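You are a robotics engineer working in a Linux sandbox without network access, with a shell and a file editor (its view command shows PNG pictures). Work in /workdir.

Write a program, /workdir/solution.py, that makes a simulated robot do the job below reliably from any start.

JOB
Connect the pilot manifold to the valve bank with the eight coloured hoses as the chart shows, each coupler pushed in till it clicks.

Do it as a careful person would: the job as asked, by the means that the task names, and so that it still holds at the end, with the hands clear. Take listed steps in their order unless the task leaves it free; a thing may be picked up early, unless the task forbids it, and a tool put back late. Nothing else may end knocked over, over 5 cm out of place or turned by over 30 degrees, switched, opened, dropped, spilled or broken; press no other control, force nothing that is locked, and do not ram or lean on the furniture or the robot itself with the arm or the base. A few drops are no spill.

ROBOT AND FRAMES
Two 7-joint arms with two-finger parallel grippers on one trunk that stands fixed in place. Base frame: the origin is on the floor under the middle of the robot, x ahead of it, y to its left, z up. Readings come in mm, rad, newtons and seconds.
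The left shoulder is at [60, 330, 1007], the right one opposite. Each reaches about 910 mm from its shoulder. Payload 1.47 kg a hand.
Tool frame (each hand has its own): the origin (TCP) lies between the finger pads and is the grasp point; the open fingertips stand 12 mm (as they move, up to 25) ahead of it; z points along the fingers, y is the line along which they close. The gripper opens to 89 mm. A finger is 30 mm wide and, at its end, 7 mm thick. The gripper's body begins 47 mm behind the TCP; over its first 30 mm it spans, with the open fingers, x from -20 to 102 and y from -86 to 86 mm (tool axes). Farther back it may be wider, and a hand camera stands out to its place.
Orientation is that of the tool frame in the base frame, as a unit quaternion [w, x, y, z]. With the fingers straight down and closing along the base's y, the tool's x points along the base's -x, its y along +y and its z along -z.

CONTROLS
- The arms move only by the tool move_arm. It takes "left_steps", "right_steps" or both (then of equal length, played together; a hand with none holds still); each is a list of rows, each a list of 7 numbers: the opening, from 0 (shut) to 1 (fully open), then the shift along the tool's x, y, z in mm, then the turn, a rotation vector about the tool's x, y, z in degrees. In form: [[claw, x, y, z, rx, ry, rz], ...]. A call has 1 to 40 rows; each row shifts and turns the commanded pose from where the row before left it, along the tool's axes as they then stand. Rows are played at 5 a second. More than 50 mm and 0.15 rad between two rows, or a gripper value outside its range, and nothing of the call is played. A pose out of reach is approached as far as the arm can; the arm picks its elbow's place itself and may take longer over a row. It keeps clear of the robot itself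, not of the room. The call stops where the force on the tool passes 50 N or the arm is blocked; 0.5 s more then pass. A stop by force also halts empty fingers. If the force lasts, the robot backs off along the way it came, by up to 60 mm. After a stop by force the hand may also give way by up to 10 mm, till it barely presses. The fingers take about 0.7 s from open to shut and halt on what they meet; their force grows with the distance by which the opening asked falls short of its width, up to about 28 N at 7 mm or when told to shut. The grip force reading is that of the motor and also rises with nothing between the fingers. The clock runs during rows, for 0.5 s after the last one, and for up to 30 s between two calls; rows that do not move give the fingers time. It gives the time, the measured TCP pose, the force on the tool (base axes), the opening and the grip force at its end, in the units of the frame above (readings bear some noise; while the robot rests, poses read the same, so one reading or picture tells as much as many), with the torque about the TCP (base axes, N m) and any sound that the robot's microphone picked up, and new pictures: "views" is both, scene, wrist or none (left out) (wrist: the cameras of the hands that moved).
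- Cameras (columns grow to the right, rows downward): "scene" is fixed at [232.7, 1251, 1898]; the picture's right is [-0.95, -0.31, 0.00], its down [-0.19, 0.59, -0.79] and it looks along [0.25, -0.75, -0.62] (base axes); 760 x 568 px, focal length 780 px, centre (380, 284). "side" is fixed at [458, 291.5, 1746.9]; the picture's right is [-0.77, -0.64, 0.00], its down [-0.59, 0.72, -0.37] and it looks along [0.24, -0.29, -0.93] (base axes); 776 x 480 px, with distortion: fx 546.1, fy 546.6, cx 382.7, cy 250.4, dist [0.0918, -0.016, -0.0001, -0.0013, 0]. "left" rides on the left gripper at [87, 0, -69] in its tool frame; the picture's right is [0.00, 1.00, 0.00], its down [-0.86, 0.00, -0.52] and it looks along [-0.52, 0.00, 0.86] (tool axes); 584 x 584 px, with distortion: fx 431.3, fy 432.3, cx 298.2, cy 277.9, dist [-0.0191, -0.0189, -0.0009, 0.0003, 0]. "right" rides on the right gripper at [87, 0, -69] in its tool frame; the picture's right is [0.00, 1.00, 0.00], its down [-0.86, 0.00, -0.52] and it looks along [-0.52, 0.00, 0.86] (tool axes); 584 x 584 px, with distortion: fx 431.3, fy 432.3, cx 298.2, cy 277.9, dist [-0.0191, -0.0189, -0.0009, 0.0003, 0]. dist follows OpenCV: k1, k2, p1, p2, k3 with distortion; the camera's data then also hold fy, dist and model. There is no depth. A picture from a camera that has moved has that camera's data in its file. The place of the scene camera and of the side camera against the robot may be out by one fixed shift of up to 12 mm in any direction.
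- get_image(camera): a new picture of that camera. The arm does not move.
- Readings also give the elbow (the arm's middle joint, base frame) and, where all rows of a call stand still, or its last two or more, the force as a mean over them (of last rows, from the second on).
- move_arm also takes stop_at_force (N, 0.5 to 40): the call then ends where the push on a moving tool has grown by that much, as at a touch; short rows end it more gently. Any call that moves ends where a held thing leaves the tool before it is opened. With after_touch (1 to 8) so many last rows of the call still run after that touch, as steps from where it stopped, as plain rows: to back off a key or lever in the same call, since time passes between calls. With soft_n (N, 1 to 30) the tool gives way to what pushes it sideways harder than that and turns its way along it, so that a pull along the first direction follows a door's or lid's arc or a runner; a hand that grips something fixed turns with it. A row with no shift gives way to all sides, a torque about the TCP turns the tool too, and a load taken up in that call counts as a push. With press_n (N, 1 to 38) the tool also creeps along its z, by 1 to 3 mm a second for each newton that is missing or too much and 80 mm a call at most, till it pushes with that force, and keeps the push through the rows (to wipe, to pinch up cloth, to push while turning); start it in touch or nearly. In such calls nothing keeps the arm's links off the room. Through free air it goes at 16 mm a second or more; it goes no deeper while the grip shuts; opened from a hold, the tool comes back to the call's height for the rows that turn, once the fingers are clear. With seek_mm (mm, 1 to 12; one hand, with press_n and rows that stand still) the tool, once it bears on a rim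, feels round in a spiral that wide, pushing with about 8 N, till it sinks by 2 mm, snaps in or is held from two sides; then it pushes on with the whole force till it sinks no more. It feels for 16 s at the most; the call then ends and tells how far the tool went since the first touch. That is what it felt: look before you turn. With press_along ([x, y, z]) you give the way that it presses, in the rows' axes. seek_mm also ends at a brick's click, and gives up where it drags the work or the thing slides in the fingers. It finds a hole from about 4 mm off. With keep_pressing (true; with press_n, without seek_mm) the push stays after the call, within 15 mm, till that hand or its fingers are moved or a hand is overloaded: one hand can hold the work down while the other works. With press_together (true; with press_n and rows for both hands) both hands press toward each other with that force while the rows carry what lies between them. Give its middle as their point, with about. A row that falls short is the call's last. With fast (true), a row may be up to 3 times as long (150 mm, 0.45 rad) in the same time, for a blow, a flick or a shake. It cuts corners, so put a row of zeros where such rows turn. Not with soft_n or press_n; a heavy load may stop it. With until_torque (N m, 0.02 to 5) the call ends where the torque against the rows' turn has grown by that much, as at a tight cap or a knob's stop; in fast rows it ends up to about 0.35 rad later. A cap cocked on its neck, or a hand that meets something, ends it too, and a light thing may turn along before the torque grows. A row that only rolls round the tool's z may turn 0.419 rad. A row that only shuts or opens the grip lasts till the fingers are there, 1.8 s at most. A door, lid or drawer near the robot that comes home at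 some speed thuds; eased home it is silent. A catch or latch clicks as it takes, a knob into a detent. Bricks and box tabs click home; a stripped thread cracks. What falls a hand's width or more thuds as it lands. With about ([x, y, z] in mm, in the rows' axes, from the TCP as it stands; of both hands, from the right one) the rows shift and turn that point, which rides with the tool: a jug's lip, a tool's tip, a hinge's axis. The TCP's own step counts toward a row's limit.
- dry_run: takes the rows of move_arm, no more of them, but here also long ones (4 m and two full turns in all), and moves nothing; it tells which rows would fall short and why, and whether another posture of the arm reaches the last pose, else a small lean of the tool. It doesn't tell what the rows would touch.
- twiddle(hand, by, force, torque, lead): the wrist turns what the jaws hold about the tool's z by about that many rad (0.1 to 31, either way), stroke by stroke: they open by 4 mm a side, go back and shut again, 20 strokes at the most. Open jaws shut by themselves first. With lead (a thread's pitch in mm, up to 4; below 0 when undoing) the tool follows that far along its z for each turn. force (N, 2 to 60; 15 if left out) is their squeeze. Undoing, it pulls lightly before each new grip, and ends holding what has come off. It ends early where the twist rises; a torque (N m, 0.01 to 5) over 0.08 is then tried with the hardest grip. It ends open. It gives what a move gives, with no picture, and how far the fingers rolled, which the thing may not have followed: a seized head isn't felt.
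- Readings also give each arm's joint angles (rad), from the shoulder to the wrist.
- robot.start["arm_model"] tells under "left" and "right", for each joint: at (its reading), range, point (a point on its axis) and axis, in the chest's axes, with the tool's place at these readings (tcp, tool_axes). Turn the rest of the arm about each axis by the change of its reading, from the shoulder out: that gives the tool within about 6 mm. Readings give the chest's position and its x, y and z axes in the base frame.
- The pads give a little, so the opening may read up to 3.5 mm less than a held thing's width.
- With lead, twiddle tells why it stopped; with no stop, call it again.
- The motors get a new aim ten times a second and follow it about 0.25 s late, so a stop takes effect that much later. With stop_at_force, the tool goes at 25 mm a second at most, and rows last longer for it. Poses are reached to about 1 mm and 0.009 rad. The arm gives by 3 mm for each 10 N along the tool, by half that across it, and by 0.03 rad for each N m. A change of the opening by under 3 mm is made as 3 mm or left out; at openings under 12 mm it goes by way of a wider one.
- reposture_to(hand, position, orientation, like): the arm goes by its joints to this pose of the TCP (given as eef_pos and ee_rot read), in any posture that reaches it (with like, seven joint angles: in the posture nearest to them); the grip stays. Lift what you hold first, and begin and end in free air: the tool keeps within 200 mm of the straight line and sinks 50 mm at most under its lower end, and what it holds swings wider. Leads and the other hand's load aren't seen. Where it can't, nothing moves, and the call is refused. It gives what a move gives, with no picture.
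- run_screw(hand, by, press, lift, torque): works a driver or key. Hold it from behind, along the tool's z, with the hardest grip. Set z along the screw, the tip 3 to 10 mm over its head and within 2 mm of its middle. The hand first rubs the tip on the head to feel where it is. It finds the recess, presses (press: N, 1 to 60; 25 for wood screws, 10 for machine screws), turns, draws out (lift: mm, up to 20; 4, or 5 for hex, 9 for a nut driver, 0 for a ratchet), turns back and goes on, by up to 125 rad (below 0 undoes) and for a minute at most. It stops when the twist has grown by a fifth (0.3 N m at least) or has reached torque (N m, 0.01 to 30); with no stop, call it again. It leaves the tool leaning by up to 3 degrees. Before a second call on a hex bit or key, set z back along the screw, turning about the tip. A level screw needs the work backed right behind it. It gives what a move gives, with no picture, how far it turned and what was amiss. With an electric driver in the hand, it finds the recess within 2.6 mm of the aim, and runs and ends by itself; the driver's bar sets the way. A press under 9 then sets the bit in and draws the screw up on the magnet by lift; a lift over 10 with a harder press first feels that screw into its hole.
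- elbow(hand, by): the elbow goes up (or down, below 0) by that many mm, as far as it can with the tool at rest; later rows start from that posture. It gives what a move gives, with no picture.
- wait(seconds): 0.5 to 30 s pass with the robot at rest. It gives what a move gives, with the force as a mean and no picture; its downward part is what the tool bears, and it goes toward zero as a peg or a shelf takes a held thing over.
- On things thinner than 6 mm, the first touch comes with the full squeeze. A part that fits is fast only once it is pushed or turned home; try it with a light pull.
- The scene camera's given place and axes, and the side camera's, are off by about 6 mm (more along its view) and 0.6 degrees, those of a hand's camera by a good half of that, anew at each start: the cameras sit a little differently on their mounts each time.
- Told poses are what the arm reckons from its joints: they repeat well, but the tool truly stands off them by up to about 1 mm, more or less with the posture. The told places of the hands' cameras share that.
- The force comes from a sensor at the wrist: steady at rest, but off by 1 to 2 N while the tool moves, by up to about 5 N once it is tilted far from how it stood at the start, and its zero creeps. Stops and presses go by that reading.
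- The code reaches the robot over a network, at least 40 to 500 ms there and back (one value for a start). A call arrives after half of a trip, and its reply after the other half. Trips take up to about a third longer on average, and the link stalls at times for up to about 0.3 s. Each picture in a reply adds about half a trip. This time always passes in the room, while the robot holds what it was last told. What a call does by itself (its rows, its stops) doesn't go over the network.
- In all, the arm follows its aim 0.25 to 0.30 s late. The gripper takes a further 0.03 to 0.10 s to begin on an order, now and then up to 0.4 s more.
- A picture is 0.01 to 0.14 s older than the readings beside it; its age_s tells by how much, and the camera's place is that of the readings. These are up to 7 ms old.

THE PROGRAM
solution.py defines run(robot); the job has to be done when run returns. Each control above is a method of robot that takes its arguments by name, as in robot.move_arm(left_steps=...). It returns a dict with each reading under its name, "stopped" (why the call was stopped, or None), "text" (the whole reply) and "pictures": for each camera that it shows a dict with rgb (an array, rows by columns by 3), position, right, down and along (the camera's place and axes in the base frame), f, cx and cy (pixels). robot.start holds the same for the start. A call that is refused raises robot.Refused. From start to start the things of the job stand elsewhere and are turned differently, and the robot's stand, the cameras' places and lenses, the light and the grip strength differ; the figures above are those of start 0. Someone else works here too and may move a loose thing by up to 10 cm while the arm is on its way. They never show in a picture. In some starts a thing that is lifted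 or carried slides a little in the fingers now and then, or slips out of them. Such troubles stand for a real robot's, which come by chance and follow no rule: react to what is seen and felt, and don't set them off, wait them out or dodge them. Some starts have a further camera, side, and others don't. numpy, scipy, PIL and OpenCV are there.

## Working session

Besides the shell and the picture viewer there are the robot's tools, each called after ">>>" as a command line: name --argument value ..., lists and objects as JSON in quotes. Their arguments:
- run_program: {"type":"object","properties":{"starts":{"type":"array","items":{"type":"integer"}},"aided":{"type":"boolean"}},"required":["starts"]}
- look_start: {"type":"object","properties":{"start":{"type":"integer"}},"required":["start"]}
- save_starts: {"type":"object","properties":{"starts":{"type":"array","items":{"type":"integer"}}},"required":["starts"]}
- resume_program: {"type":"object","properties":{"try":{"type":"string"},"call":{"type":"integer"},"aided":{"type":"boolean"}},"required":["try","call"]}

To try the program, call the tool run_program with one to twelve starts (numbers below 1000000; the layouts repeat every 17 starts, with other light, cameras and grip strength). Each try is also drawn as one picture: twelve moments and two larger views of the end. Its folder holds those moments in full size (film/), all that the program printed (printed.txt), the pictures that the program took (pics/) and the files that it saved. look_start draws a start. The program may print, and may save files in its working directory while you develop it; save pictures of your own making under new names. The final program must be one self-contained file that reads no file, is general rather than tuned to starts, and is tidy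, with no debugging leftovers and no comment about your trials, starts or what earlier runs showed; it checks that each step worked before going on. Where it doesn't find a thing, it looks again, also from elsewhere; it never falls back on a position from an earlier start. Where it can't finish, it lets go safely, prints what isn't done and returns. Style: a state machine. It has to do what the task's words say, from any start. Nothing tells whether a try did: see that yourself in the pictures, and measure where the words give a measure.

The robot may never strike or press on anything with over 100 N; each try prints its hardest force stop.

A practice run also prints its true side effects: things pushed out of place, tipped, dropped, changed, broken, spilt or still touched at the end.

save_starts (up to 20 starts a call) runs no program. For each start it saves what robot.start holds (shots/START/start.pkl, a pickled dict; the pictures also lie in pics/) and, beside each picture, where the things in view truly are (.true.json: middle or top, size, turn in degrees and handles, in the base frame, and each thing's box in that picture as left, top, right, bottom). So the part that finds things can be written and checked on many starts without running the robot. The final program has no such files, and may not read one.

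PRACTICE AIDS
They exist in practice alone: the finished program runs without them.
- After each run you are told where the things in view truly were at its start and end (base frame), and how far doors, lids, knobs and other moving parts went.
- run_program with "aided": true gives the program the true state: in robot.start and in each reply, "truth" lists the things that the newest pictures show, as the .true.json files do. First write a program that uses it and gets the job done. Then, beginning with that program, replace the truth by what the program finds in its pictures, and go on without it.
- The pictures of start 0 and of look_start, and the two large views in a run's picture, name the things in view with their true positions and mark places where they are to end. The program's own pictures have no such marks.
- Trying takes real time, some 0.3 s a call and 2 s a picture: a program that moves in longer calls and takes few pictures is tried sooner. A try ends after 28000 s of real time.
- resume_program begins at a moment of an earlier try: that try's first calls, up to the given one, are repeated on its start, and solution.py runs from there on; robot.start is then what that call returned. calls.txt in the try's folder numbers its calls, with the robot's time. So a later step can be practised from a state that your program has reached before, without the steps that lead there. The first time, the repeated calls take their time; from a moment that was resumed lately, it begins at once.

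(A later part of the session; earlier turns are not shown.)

View /workdir/tmp/scene0.png

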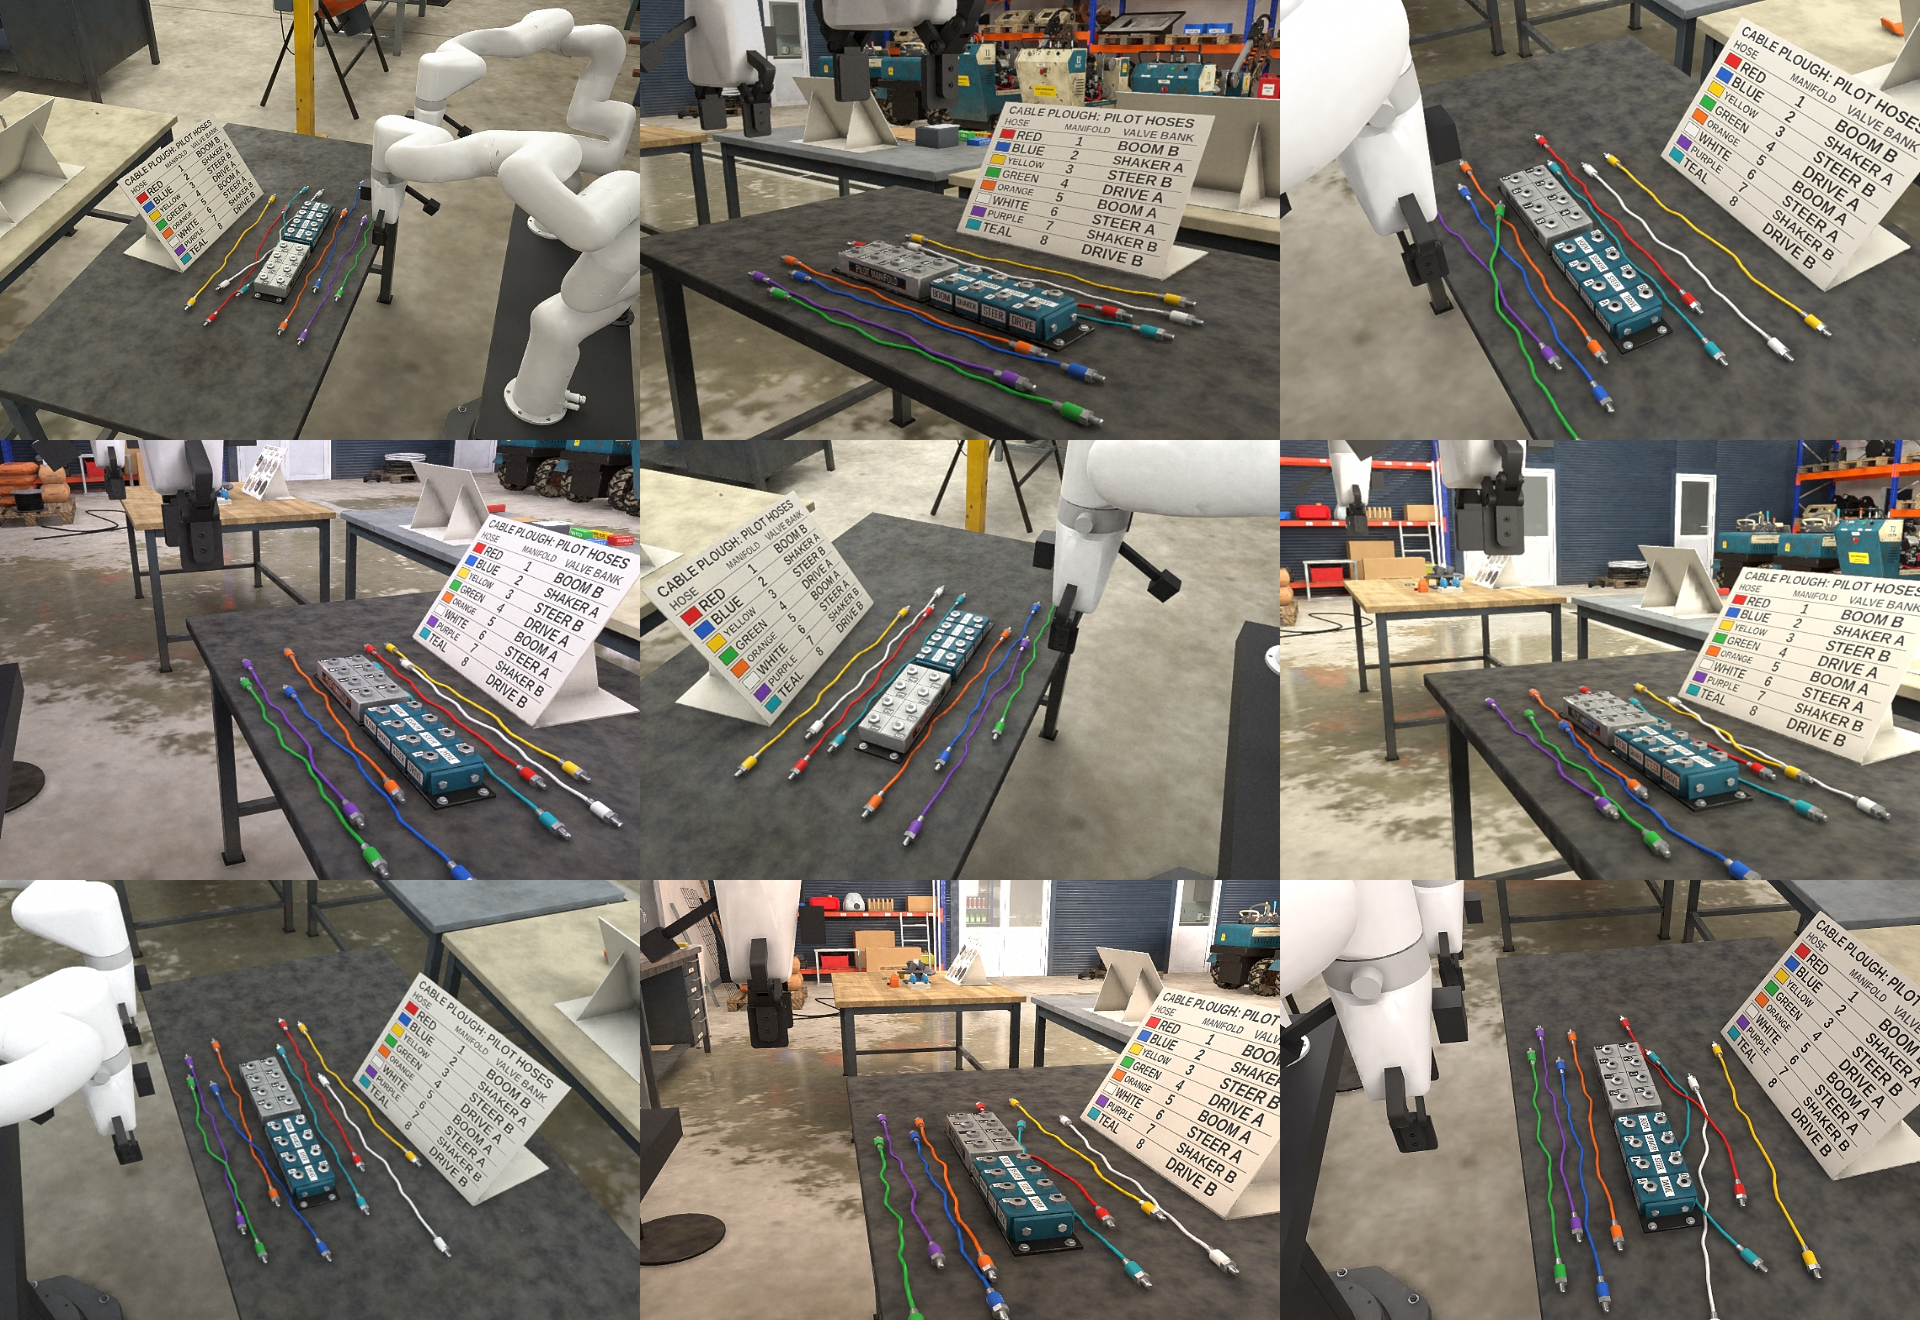

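```bash
cd /workdir; mkdir -p dev; cat > dev/base.py <<'EOF'
import numpy as np, cv2, pickle, time
from scipy.spatial.transform import Rotation as Rot

def unit(v):
    v = np.asarray(v, float); return v / np.linalg.norm(v)
def frame(z, y):
    z = unit(z); y = np.asarray(y, float); y = unit(y - z * (y @ z))
    return np.column_stack([np.cross(y, z), y, z])
def rot(axis, deg):
    return Rot.from_rotvec(unit(axis) * np.radians(deg)).as_matrix()
DOWN = frame([0, 0, -1], [0, 1, 0])
class Bot:
    def __init__(s, robot):
        s.robot = robot; s.last = robot.start; s.claw = {h: min(1, robot.start[h + '_finger_gap'] / 89) for h in ('left', 'right')}; s.log = []; s.t0 = time.time()
    def pose(s, h):
        q = s.last[h + '_ee_rot']
        return np.array(s.last[h + '_eef_pos'], float), Rot.from_quat([q[1], q[2], q[3], q[0]]).as_matrix()
    def rows(s, h, way, claw=None, step=45, turn=0.14):
        p, R = s.pose(h); out = []
        if claw is not None: s.claw[h] = claw
        for p1, R1 in way:
            p1 = np.asarray(p1, float); R1 = R if R1 is None else R1
            rv = Rot.from_matrix(R.T @ R1).as_rotvec()
            n = max(1, int(np.ceil(max(np.linalg.norm(p1 - p) / step, np.linalg.norm(rv) / turn))))
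            d = (p1 - p) / n
            for i in range(n):
                out.append([s.claw[h], *map(float, R.T @ d), *map(float, np.degrees(rv / n))])
                R = R @ Rot.from_rotvec(rv / n).as_matrix()
            p = p1
        return out
    def note(s, r, tag=''):
        if 'time' in r: s.last = {**s.last, **r}
        s.log.append({k: v for k, v in r.items()})
        print(f'--- {len(s.log)} {tag} real {time.time()-s.t0:.1f}')
        return r
    def go(s, h, way, claw=None, step=45, turn=0.14, show=False, **kw):
        rows = s.rows(h, way, claw, step, turn)
        while len(rows) > 40:
            s.note(s.robot.move_arm(**{h + '_steps': rows[:40]})); rows = rows[40:]
        r = s.note(s.robot.move_arm(**{h + '_steps': rows}, **kw), f'{h} {len(rows)} rows')
        p, R = s.pose(h)
        R1 = way[-1][1] if way[-1][1] is not None else R
        print('   t', r['time'], 'err', np.round(p - way[-1][0], 1), round(np.degrees(Rot.from_matrix(R.T @ R1).magnitude()), 2), 'F', r[h + '_force'], 'gap', r[h + '_finger_gap'], 'stopped', r['stopped'], 'q', r[h + '_joint angles'])
        if show: print(r['text'])
        return r
    def grip(s, h, claw, n=1, **kw):
        s.claw[h] = claw
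        r = s.note(s.robot.move_arm(**{h + '_steps': [[claw, 0, 0, 0, 0, 0, 0]] * n}, **kw), 'grip')
        print('   gap', r[h + '_finger_gap'], r[h + '_grip_force'], r[h + '_force'], r[h+'_eef_pos'])
        return r
    def pic(s, cam):
        return s.note(s.robot.get_image(camera=cam), 'pic ' + cam)
    def save(s):
        pickle.dump(s.log, open('log.pkl', 'wb'))
EOF
cat > dev/e1.py <<'EOF'
def run(robot):
    b = Bot(robot)
    try:
        T = rot([0,1,0],-20) @ DOWN
        r = b.go('left', [([650, 120, 900], DOWN)], views='wrist', show=True)
        print(r.keys())
        b.go('left', [([700, 120, 840], DOWN)], views='wrist')
        b.go('left', [([720, 120, 840], rot([0,1,0],20) @ DOWN)], views='wrist')
        b.go('left', [([640, 20, 840], DOWN)], views='wrist')
        b.go('left', [([680, -80, 840], DOWN)], views='wrist')
        b.go('left', [([630, 293, 840], DOWN)], views='wrist')
        b.go('left', [([630, 293, 790], DOWN)], views='wrist')
        b.go('left', [([630, 200, 950], DOWN), ([750, 50, 950], rot([0,1,0],-35) @ DOWN)], views='wrist')
        r = b.pic('left'); print(r.keys(), r['text'])
        print(robot.dry_run(left_steps=[[1,-400,0,0,0,0,0]])['text'])
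        # look at the left gripper with the right camera
        b.go('left', [([560, 100, 1050], DOWN)])
        Rr = frame([0,0.857,-0.515],[ -1,0,0])
        Rr = rot([1,0,0],59) @ rot([0,0,1],90) @ DOWN
        b.go('right', [([560, -150, 1020], Rr)], views='wrist')
        b.grip('left', 0.16); b.pic('right')
        b.go('left', [([560, 100, 1050], rot([0,0,1],-90)@DOWN)]); b.pic('right'); b.pic('left')
        b.grip('left', 0.35); b.pic('right'); b.pic('left')
        b.grip('left', 1); b.pic('right')
        b.grip('left', 0); b.pic('right'); b.pic('left')
    finally:
        b.save()
EOF
cat dev/base.py dev/e1.py > solution.py
```

```text
(no output)
```

>>> run_program --starts '[0]' --aided true

```text
start 0: the program ran to its end; ended at 36 s after 25 calls; force stops 0; side effects: none; picture: runs/002_start0/film.png
truly, at the start (base frame, mm): red pilot hose middle [794.0, 72.0, 743.0]; red coupler middle [801.0, 319.0, 747.0], turned -9.0 degrees; red coupler middle [796.0, -175.0, 747.0], turned -4.0 degrees; blue pilot hose middle [611.0, -121.0, 743.0]; blue coupler middle [601.0, 127.0, 747.0], turned 2.0 degrees; blue coupler middle [622.0, -369.0, 747.0], turned 2.0 degrees; yellow pilot hose middle [862.0, 36.0, 743.0]; yellow coupler middle [871.0, 284.0, 747.0], turned -2.0 degrees; yellow coupler middle [854.0, -212.0, 747.0], turned -2.0 degrees; green pilot hose middle [539.0, -106.0, 743.0]; green coupler middle [539.0, 142.0, 747.0], turned 0.0 degrees; green coupler middle [538.0, -355.0, 747.0], turned 0.0 degrees; orange pilot hose middle [630.0, 45.0, 743.0]; orange coupler middle [630.0, 293.0, 747.0], turned 0.0 degrees; orange coupler middle [630.0, -203.0, 747.0], turned 0.0 degrees; white pilot hose middle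 [769.0, -42.0, 745.0]
truly, at the end (base frame, mm): red pilot hose middle [794.0, 72.0, 743.0]; red coupler middle [801.0, 319.0, 747.0], turned -9.0 degrees; red coupler middle [796.0, -175.0, 747.0], turned -4.0 degrees; blue pilot hose middle [611.0, -121.0, 743.0]; blue coupler middle [601.0, 127.0, 747.0], turned 2.0 degrees; blue coupler middle [622.0, -369.0, 747.0], turned 2.0 degrees; yellow pilot hose middle [862.0, 36.0, 743.0]; yellow coupler middle [871.0, 284.0, 747.0], turned -2.0 degrees; yellow coupler middle [854.0, -212.0, 747.0], turned -2.0 degrees; green pilot hose middle [539.0, -106.0, 743.0]; green coupler middle [539.0, 142.0, 747.0], turned 0.0 degrees; green coupler middle [538.0, -355.0, 747.0], turned 0.0 degrees; orange pilot hose middle [630.0, 45.0, 743.0]; orange coupler middle [630.0, 293.0, 747.0], turned 0.0 degrees; orange coupler middle [630.0, -203.0, 747.0], turned 0.0 degrees; white pilot hose middle [769.0, -42.0, 745.0]
ht_joint angles', 'right_elbow', "left joints allow a turn about the tool's z of", 'chest position', 'chest axes', 'truth', 'pictures'])
--- 2 left 2 rows real 4.2
   t 4.1 err [ 0.3  0.7 -0.2] 0.16 F [0.1, -0.5, -0.1] gap 89.0 stopped None q [0.461, 0.862, -0.241, 1.155, 0.202, 1.147, -2.922]
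--- 3 left 3 rows real 6.1
   t 6.1 err [-11.   -0.6  -0.3] 11.4 F [0.0, -0.2, 0.0] gap 89.0 stopped None q [0.344, 1.222, -0.188, 0.475, 0.213, 1.599, -2.885]
--- 4 left 3 rows real 8.0
   t 7.8 err [-0.6  0.3  0.2] 0.32 F [0.1, -0.3, -0.2] gap 89.0 stopped None q [0.651, 0.784, -0.237, 1.293, 0.192, 1.082, -2.751]
--- 5 left 3 rows real 9.6
   t 9.2 err [-11.2  27.1  -1. ] 0.28 F [-0.2, -0.2, -0.1] gap 89.0 stopped None q [0.613, 1.201, -0.187, 0.538, 0.178, 1.408, -2.625]
--- 6 left 8 rows real 12.2
   t 12.6 err [ 0.5 -2.6  2.3] 0.32 F [0.1, 0.0, -0.2] gap 89.0 stopped None q [0.049, 0.478, 0.024, 1.77, -0.017, 0.899, -3.06]
--- 7 left 2 rows real 14.1
   t 14.6 err [ 0.3  2.4 -0.8] 0.16 F [0.1, -0.3, -0.1] gap 89.0 stopped None q [0.031, 0.56, 0.033, 1.81, -0.023, 0.77, -3.067]
--- 8 left 10 rows real 17.4
   t 18.2 err [0.8 0.9 0.3] 0.12 F [-0.1, -0.1, 0.2] gap 89.0 stopped None q [0.443, 0.625, -0.024, 1.438, -0.44, 0.557, -2.402]
--- 9 pic left real 18.2
dict_keys(['stopped', 'text', 'taken', 'truth', 'pictures']) taken
left hand would fall short: row 1 (row 1: the arm is stretched; short by 297.0 mm and 0.0 rad; no clear posture reaches the last pose from here)
--- 10 left 5 rows real 20.4
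   t 21.3 err [-0.1 -1.  -1.5] 0.2 F [0.1, -0.2, 0.0] gap 89.0 stopped None q [0.335, 0.255, 0.117, 1.489, -0.031, 1.401, -2.688]
--- 11 right 13 rows real 23.6
   t 24.0 err [-43.8 -12.2  -1.8] 32.8 F [0.6, 0.4, 0.1] gap 89.0 stopped None q [2.15, -2.018, -0.904, 2.185, -1.426, 1.625, -3.061]
--- 12 grip real 24.7
   gap 14.1 0.0 [0.2, 0.0, -0.3] [559.7, 98.8, 1048.6]
--- 13 pic right real 25.5
--- 14 left 12 rows real 28.2
   t 29.3 err [-1.4 -0.3 -1.6] 29.59 F [-0.1, 0.1, -0.2] gap 14.1 stopped None q [-0.274, 1.477, 2.295, 1.389, -1.604, 2.295, -3.058]
--- 15 pic right real 29.1
--- 16 pic left real 29.9
--- 17 grip real 31.1
   gap 30.7 0.0 [-0.3, -0.1, -0.3] [559.3, 100.7, 1049.1]
--- 18 pic right real 31.9
--- 19 pic left real 32.7
--- 20 grip real 33.6
   gap 89.0 0.1 [-0.1, -0.2, 0.1] [559.2, 100.6, 1049.0]
--- 21 pic right real 34.4
--- 22 grip real 35.5
   gap 0.0 22.8 [0.0, -0.3, -0.1] [559.2, 100.6, 1049.0]
--- 23 pic right real 36.5
--- 24 pic left real 37.3
```

```bash
cd /workdir; ls -R runs/002_start0; head -40 runs/002_start0/printed.txt; cat runs/002_start0/calls.txt; cat > dev/mont.py <<'EOF'
import sys,cv2,numpy as np
def mont(files,out,cols=3,size=None,label=True):
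    ims=[]
    for f in files:
        im=cv2.imread(f) if isinstance(f,str) else f
        if size: im=cv2.resize(im,size,interpolation=cv2.INTER_AREA)
        im=im.copy()
        if label and isinstance(f,str): cv2.putText(im,f.split('/')[-1][:-4],(5,18),0,0.6,(0,255,255),2)
        ims.append(im)
    h=max(i.shape[0] for i in ims); w=max(i.shape[1] for i in ims)
    ims=[cv2.copyMakeBorder(i,0,h-i.shape[0],0,w-i.shape[1],0) for i in ims]
    while len(ims)%cols: ims.append(ims[0]*0)
    cv2.imwrite(out,np.vstack([np.hstack(ims[i:i+cols]) for i in range(0,len(ims),cols)]))
if __name__=='__main__':
    out,cols,s=sys.argv[1],int(sys.argv[2]),int(sys.argv[3])
    mont(sys.argv[4:],out,cols,(s,s) if s else None)
EOF
python3 dev/mont.py tmp/m.png 3 0 $(ls runs/002_start0/pics/*.png | grep -v 000_ | head -9); python3 dev/mont.py tmp/m2.png 3 0 $(ls runs/002_start0/pics/*.png | grep -v 000_ | tail -n +10)
```

```text
runs/002_start0:
calls.txt
film
film.png
log.pkl
pics
printed.txt
solution.py

runs/002_start0/film:
00_0s.png
01_6s.png
02_6s.png
03_13s.png
04_18s.png
05_18s.png
06_24s.png
07_24s.png
08_29s.png
09_36s.png
10_36s.png
11_36s.png

runs/002_start0/pics:
000_left.json
000_left.png
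000_right.json
000_right.png
000_scene.json
000_scene.png
000_side.json
000_side.png
001_left.json
001_left.png
002_left.json
002_left.png
003_left.json
003_left.png
005_left.json
005_left.png
006_left.json
006_left.png
007_left.json
007_left.png
009_left.json
009_left.png
010_left.json
010_left.png
012_left.json
012_left.png
015_right.json
015_right.png
018_right.json
018_right.png
021_right.json
021_right.png
022_left.json
022_left.png
024_right.json
024_right.png
025_left.json
025_left.png
027_right.json
027_right.png
030_right.json
030_right.png
031_left.json
031_left.png
--- 1 left 6 rows real 2.7
   t 2.6 err [-0.1  0.   1.2] 0.16 F [0.0, -0.1, -0.1] gap 89.0 stopped None q [0.515, 0.604, -0.237, 1.407, 0.148, 1.148, -2.885]
time: 2.6
left_eef_pos: [649.9, 120.0, 901.2]
left_ee_rot: [-0.001, 0.001, 1.0, 0.0]
left_force: [0.0, -0.1, -0.1]
left_wrist_torque: [0.01, 0.01, 0.0]
left_finger_gap: 89.0
left_grip_force: 0.0
left_joint angles: [0.515, 0.604, -0.237, 1.407, 0.148, 1.148, -2.885]
left_elbow: [247.1, 237.9, 1219.0]
right_eef_pos: [419.6, -195.5, 1011.9]
right_ee_rot: [0.0, 0.0, 1.0, 0.0]
right_force: [0.4, 0.2, 0.0]
right_wrist_torque: [-0.03, 0.06, -0.01]
right_finger_gap: 89.0
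right_grip_force: 0.1
right_joint angles: [1.405, -0.529, -0.866, 2.211, -0.41, 1.312, -2.421]
right_elbow: [80.0, -454.1, 1276.9]
left joints allow a turn about the tool's z of: [0.175, -6.283]
chest position: [0.1, -0.0, 1007.1]
chest axes: [[1.0, 0.0, 0.0], [0.0, 1.0, 0.0], [0.0, 0.0, 1.0]]
dict_keys(['stopped', 'text', 'time', 'left_eef_pos', 'left_ee_rot', 'left_force', 'left_wrist_torque', 'left_finger_gap', 'left_grip_force', 'left_joint angles', 'left_elbow', 'right_eef_pos', 'right_ee_rot', 'right_force', 'right_wrist_torque', 'right_finger_gap', 'right_grip_force', 'right_joint angles', 'right_elbow', "left joints allow a turn about the tool's z of", 'chest position', 'chest axes', 'truth', 'pictures'])
--- 2 left 2 rows real 4.2
   t 4.1 err [ 0.3  0.7 -0.2] 0.16 F [0.1, -0.5, -0.1] gap 89.0 stopped None q [0.461, 0.862, -0.241, 1.155, 0.202, 1.147, -2.922]
--- 3 left 3 rows real 6.1
   t 6.1 err [-11.   -0.6  -0.3] 11.4 F [0.0, -0.2, 0.0] gap 89.0 stopped None q [0.344, 1.222, -0.188, 0.475, 0.213, 1.599, -2.885]
--- 4 left 3 rows real 8.0
   t 7.8 err [-0.6  0.3  0.2] 0.32 F [0.1, -0.3, -0.2] gap 89.0 stopped None q [0.651, 0.784, -0.237, 1.293, 0.192, 1.082, -2.751]
--- 5 left 3 rows real 9.6
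   t 9.2 err [-11.2  27.1  -1. ] 0.28 F [-0.2, -0.2, -0.1] gap 89.0 stopped None q [0.613, 1.201, -0.187, 0.538, 0.178, 1.408, -2.625]
--- 6 left 8 rows real 12.2
   t 12.6 err [ 0.5 -2.6  2.3] 0.32 F [0.1, 0.0, -0.2] gap 89.0 stopped None q [0.049, 0.478, 0.024, 1.77, -0.017, 0.899, -3.06]
--- 7 left 2 rows real 14.1
   t 14.6 err [ 0.3  2.4 -0.8] 0.16 F [0.1, -0.3, -0.1] gap 89.0 stopped None q [0.031, 0.56, 0.033, 1.81, -0.023, 0.77, -3.067]
--- 8 left 10 rows real 17.4
   t 18.2 err [0.8 0.9 0.3] 0.12 F [-0.1, -0.1, 0.2] gap 89.0 stopped None q [0.443, 0.625, -0.024, 1.438, -0.44, 0.557, -2.402]
--- 9 pic left real 18.2
dict_keys(['stopped', 'text', 'taken', 'truth', 'pictures']) taken
left hand would fall short: row 1 (row 1: the arm is stretched; short by 297.0 mm and 0.0 rad; no clear posture reaches the last pose from here)
1 2.6 s move_arm
2 4.1 s move_arm
3 6.1 s move_arm
4 7.8 s move_arm
5 9.2 s move_arm
6 12.6 s move_arm
7 14.6 s move_arm
8 18.2 s move_arm
9 18.5 s get_image
10 18.8 s dry_run
11 21.3 s move_arm
12 24.0 s move_arm
13 25.6 s move_arm
14 25.8 s get_image
15 29.3 s move_arm
16 29.5 s get_image
17 29.8 s get_image
18 32.0 s move_arm
19 32.2 s get_image
20 32.5 s get_image
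21 33.9 s move_arm
22 34.1 s get_image
23 35.7 s move_arm
24 35.9 s get_image
25 36.2 s get_image
```

View /workdir/tmp/m.png

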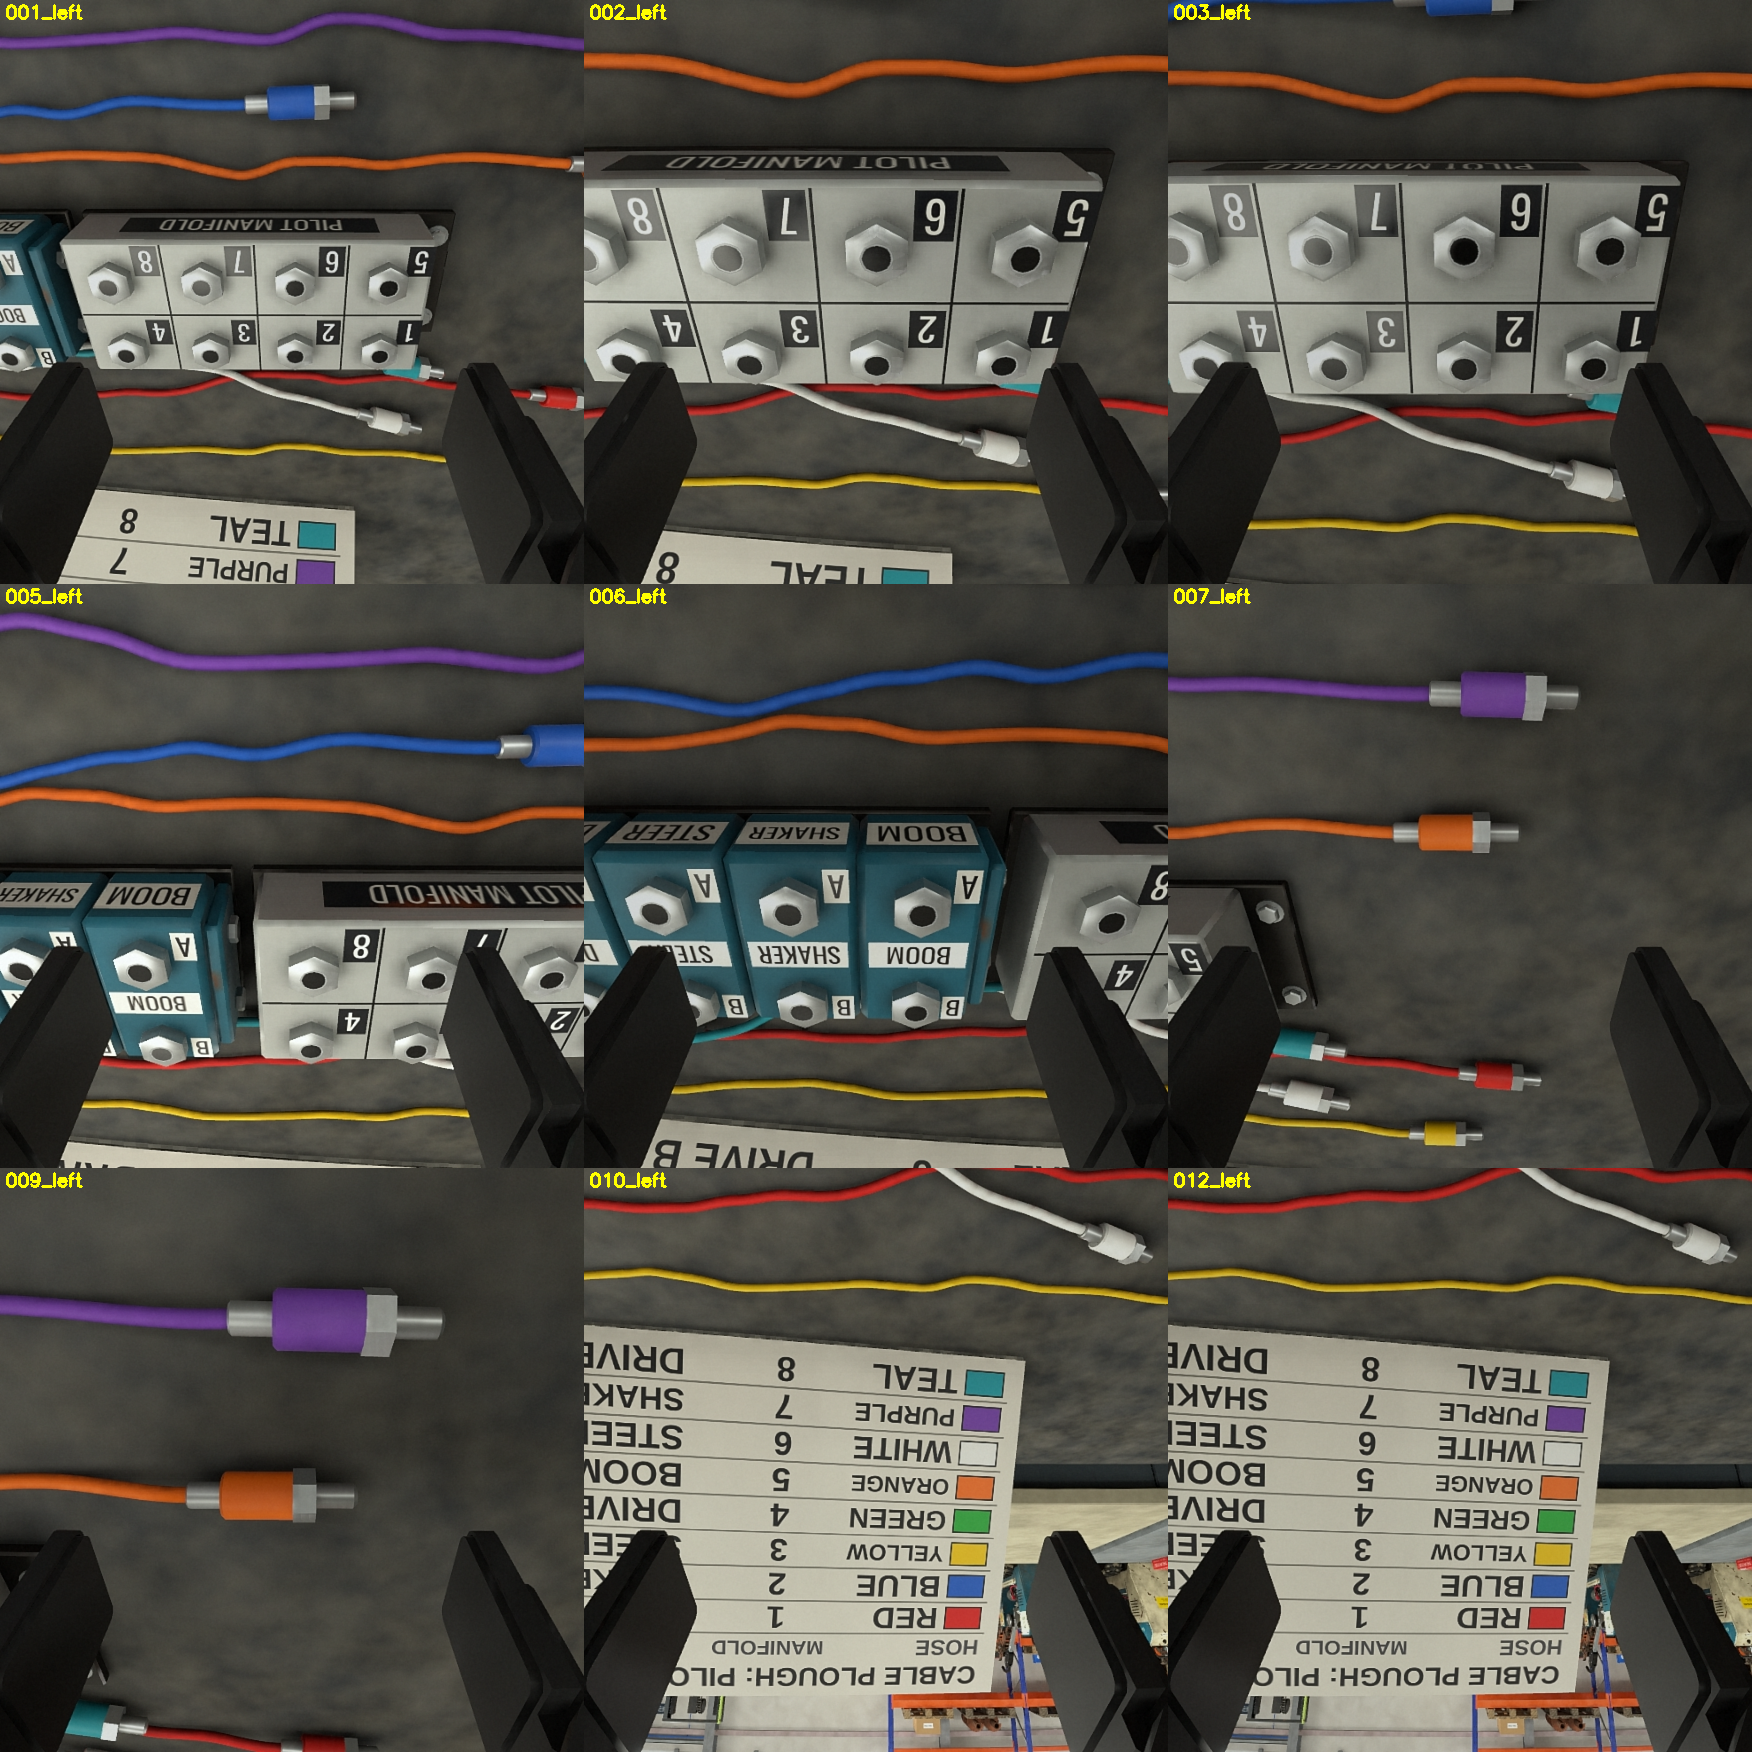

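View /workdir/tmp/m2.png

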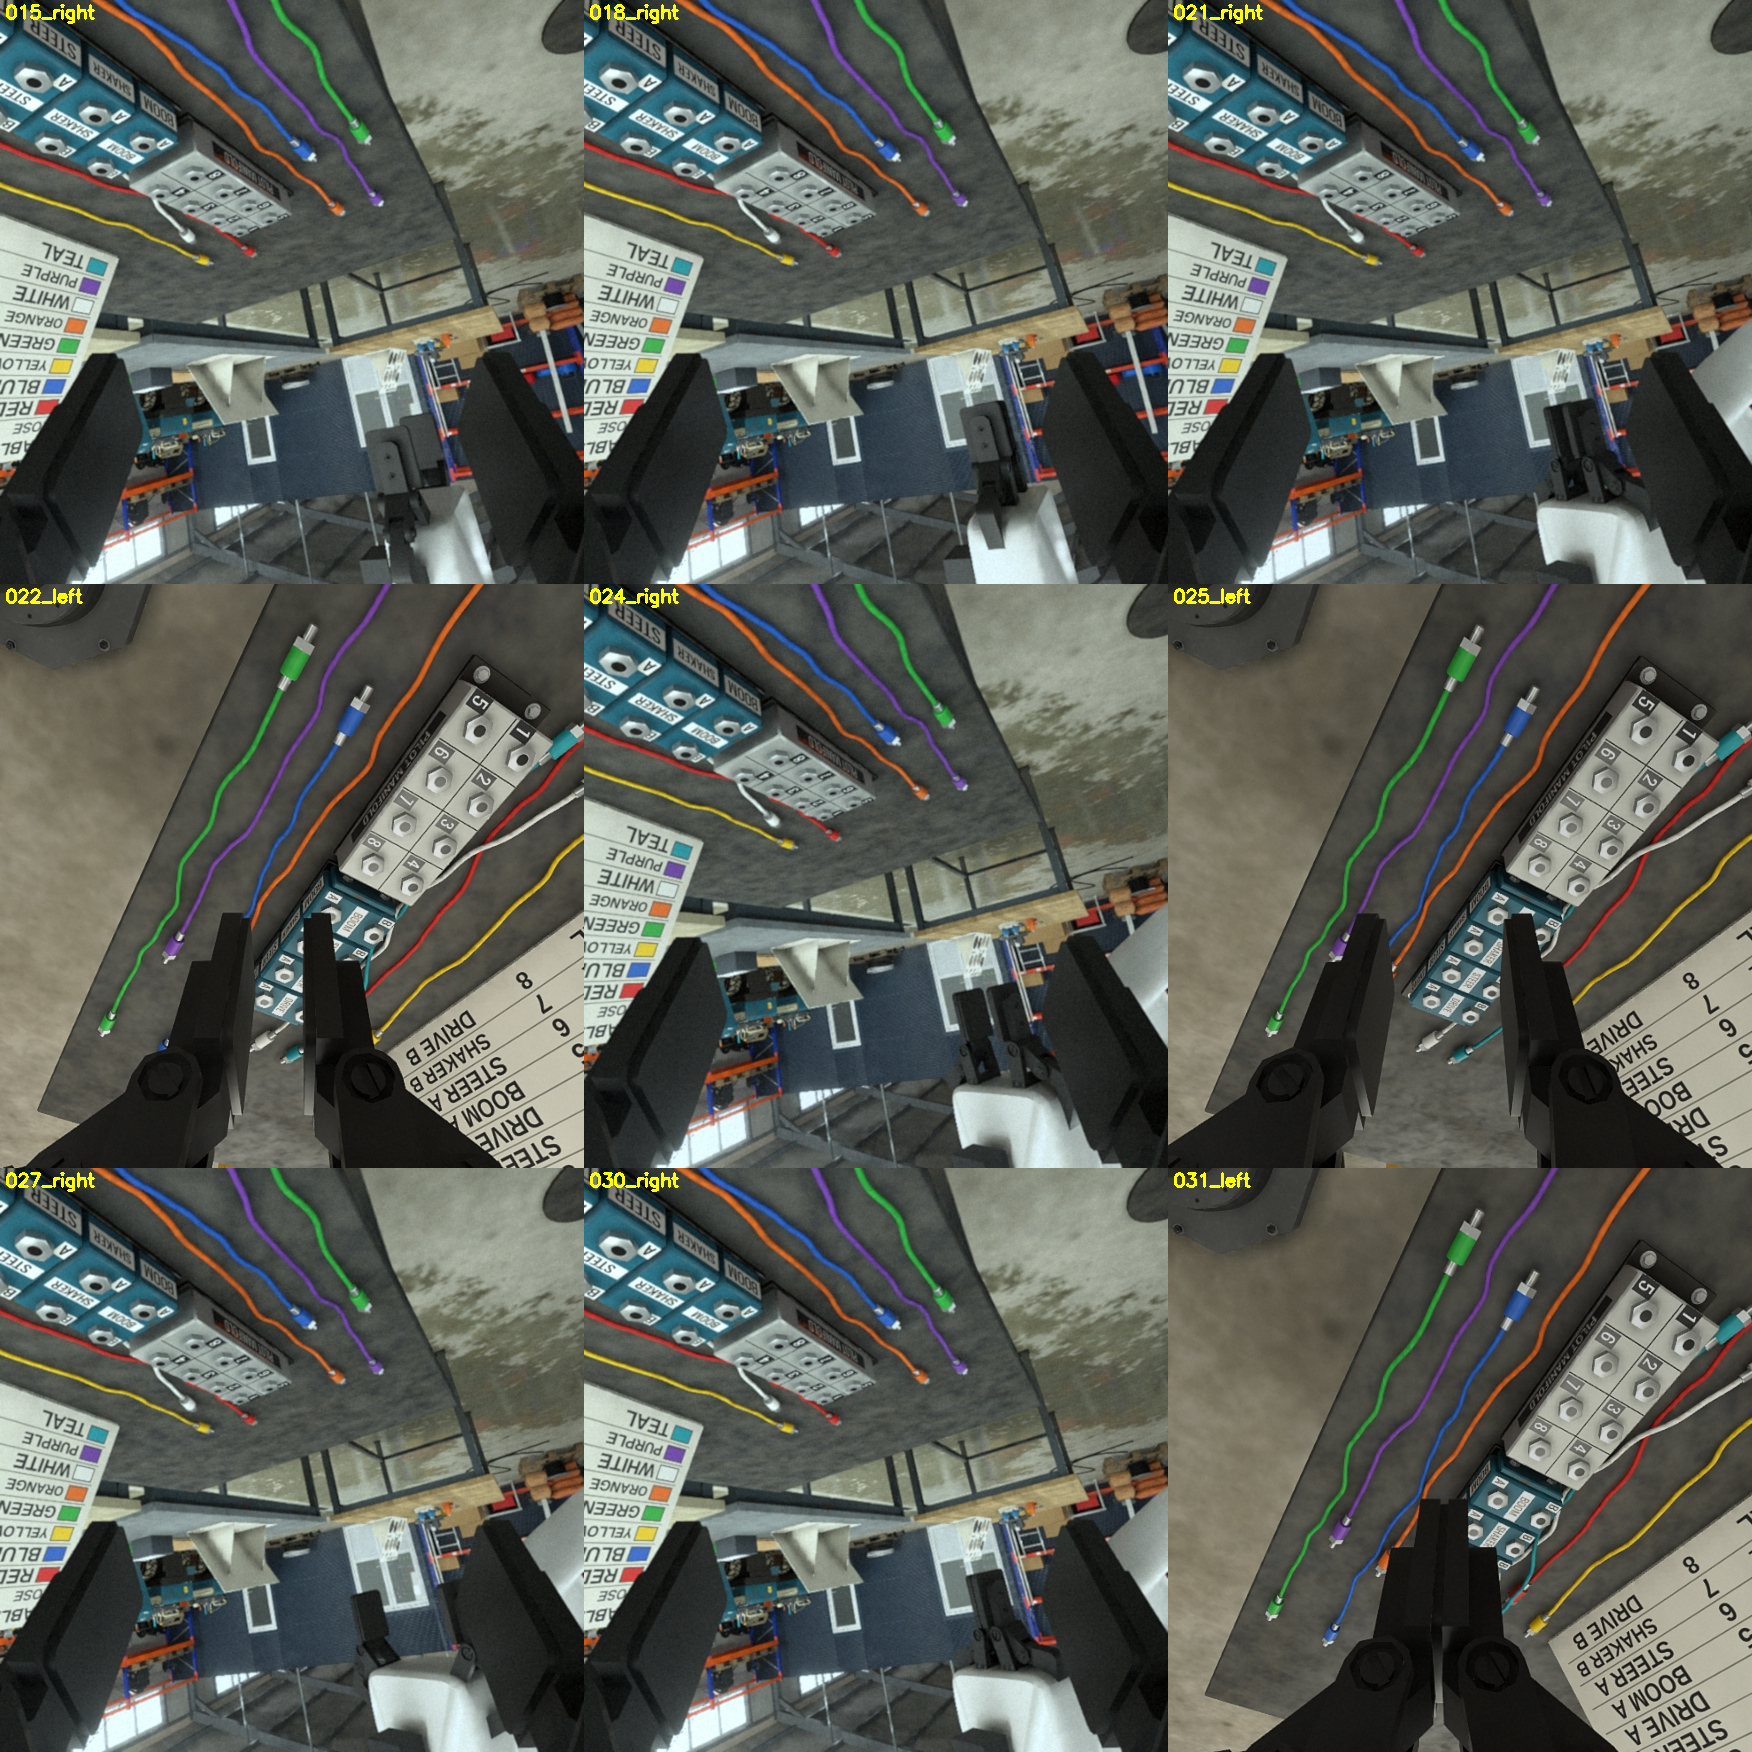

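```bash
cd /workdir; cat > dev/cam.py <<'EOF'
import numpy as np, cv2, json
class Cam:
    def __init__(s,d):
        s.p=np.array(d['position'],float); s.R=np.array([d['right'],d['down'],d['along']],float)
        s.K=np.array([[d['f'],0,d['cx']],[0,d.get('fy',d['f']),d['cy']],[0,0,1.]]); s.D=np.array(d.get('dist',[0]*5),float)
    def proj(s,P):
        P=np.atleast_2d(P).astype(float); Q=(P-s.p)@s.R.T
        return cv2.projectPoints(Q,np.zeros(3),np.zeros(3),s.K,s.D)[0][:,0]
    def ray(s,uv):
        n=cv2.undistortPoints(np.array(uv,float).reshape(-1,1,2),s.K,s.D)[:,0]
        d=np.c_[n,np.ones(len(n))]@s.R
        return d/np.linalg.norm(d,axis=1)[:,None]
    def plane(s,uv,z):
        d=s.ray(uv); return s.p+d*((z-s.p[2])/d[:,2])[:,None]
def load(f): return Cam(json.load(open(f+'.json'))), cv2.imread(f+'.png')
def tri(obs):
    A=np.zeros((3,3));b=np.zeros(3)
    for c,uv in obs:
        d=c.ray(uv)[0];M=np.eye(3)-np.outer(d,d);A+=M;b+=M@c.p
    P=np.linalg.solve(A,b); return P,[np.round(c.proj(P)[0]-uv,1) for c,uv in obs]
def ortho(c,im,z,x0,x1,y0,y1,k):
    X,Y=np.meshgrid(np.arange(x1,x0,-1/k),np.arange(y1,y0,-1/k),indexing='ij')
    uv=c.proj(np.c_[X.ravel(),Y.ravel(),np.full(X.size,z)]).reshape(*X.shape,2).astype(np.float32)
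    return cv2.remap(im,uv[...,0],uv[...,1],cv2.INTER_CUBIC)
EOF
cat > tmp/a.py <<'EOF'
import sys; sys.path.insert(0,'dev')
from cam import *
d='runs/002_start0/pics/'
C={n:load(d+n+'_left') for n in ['001','002','003','005','006','007','009','022']}
c=lambda n:C[n][0]
print(tri([(c('001'),(295,288)),(c('002'),(876-584,258)),(c('003'),(1464-1168,251)),(c('005'),(552,981-584)),(c('022'),(436,781-584))]))
print(tri([(c('001'),(295,356)),(c('002'),(876-584,364)),(c('003'),(1464-1168,368)),(c('022'),(477,807-584))]))
print(tri([(c('001'),(108,288)),(c('005'),(313,980-584)),(c('006'),(1111-584,923-584)),(c('022'),(371,865-584))]))
print(tri([(c('005'),(139,973-584)),(c('006'),(921-584,915-584))]))
print(tri([(c('005'),(161,1054-584)),(c('006'),(916-584,1013-584))]))
print(c('001').plane([(108,288),(201,288),(295,288),(388,288),(126,356),(210,356),(295,356),(379,356)],789))
print(c('006').plane([(654-584,914-584),(787-584,914-584),(921-584,915-584),(801-584,1013-584),(916-584,1013-584)],789))
a=ortho(*C['009'],747,570,660,250,340,10)
b=ortho(*C['002'],789,660,750,30,200,6)
e=ortho(*C['006'],789,660,750,-150,20,6)
cv2.imwrite('tmp/m.png',a);cv2.imwrite('tmp/m2.png',np.vstack([b,e]))
EOF
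python3 tmp/a.py
```

```text
(array([677.43505521, 118.43164048, 790.47364859]), [array([ 1.6, -2. ]), array([ 1.1, -3. ]), array([-0.6, -4.7]), array([ 1.4, -3.7]), array([3.7, 5. ])])
(array([714.71858289, 118.5845016 , 798.70904954]), [array([ 2.1, -1. ]), array([ 2. , -0.5]), array([ 0.3, -7.5]), array([1.6, 4.2])])
(array([675.88506681,  26.24324295, 791.67289551]), [array([ 1.6, -3.2]), array([ 3.6, -2.8]), array([ 1.3, -4.9]), array([1.9, 5.2])])
(array([672.29529522, -40.43760915, 794.05827254]), [array([0.2, 1. ]), array([-0.3, -1.1])])
(array([720.06633448, -40.17330688, 794.99267922]), [array([0.1, 0.8]), array([-0.2, -0.8])])
[[679.42405529  23.61255529 789.        ]
 [679.44853392  70.57235431 789.        ]
 [679.50980261 117.62598652 789.        ]
 [679.603006   164.10447032 789.        ]
 [724.0928576   23.28446545 789.        ]
 [723.94611051  70.21928761 789.        ]
 [723.9354073  117.32799224 789.        ]
 [724.0378024  163.80764461 789.        ]]
[[ 676.91283481 -134.23582974  789.        ]
 [ 676.52052252  -86.78828558  789.        ]
 [ 676.72857732  -39.76000849  789.        ]
 [ 728.23556682  -87.01918973  789.        ]
 [ 727.82737691  -39.40702801  789.        ]]
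```

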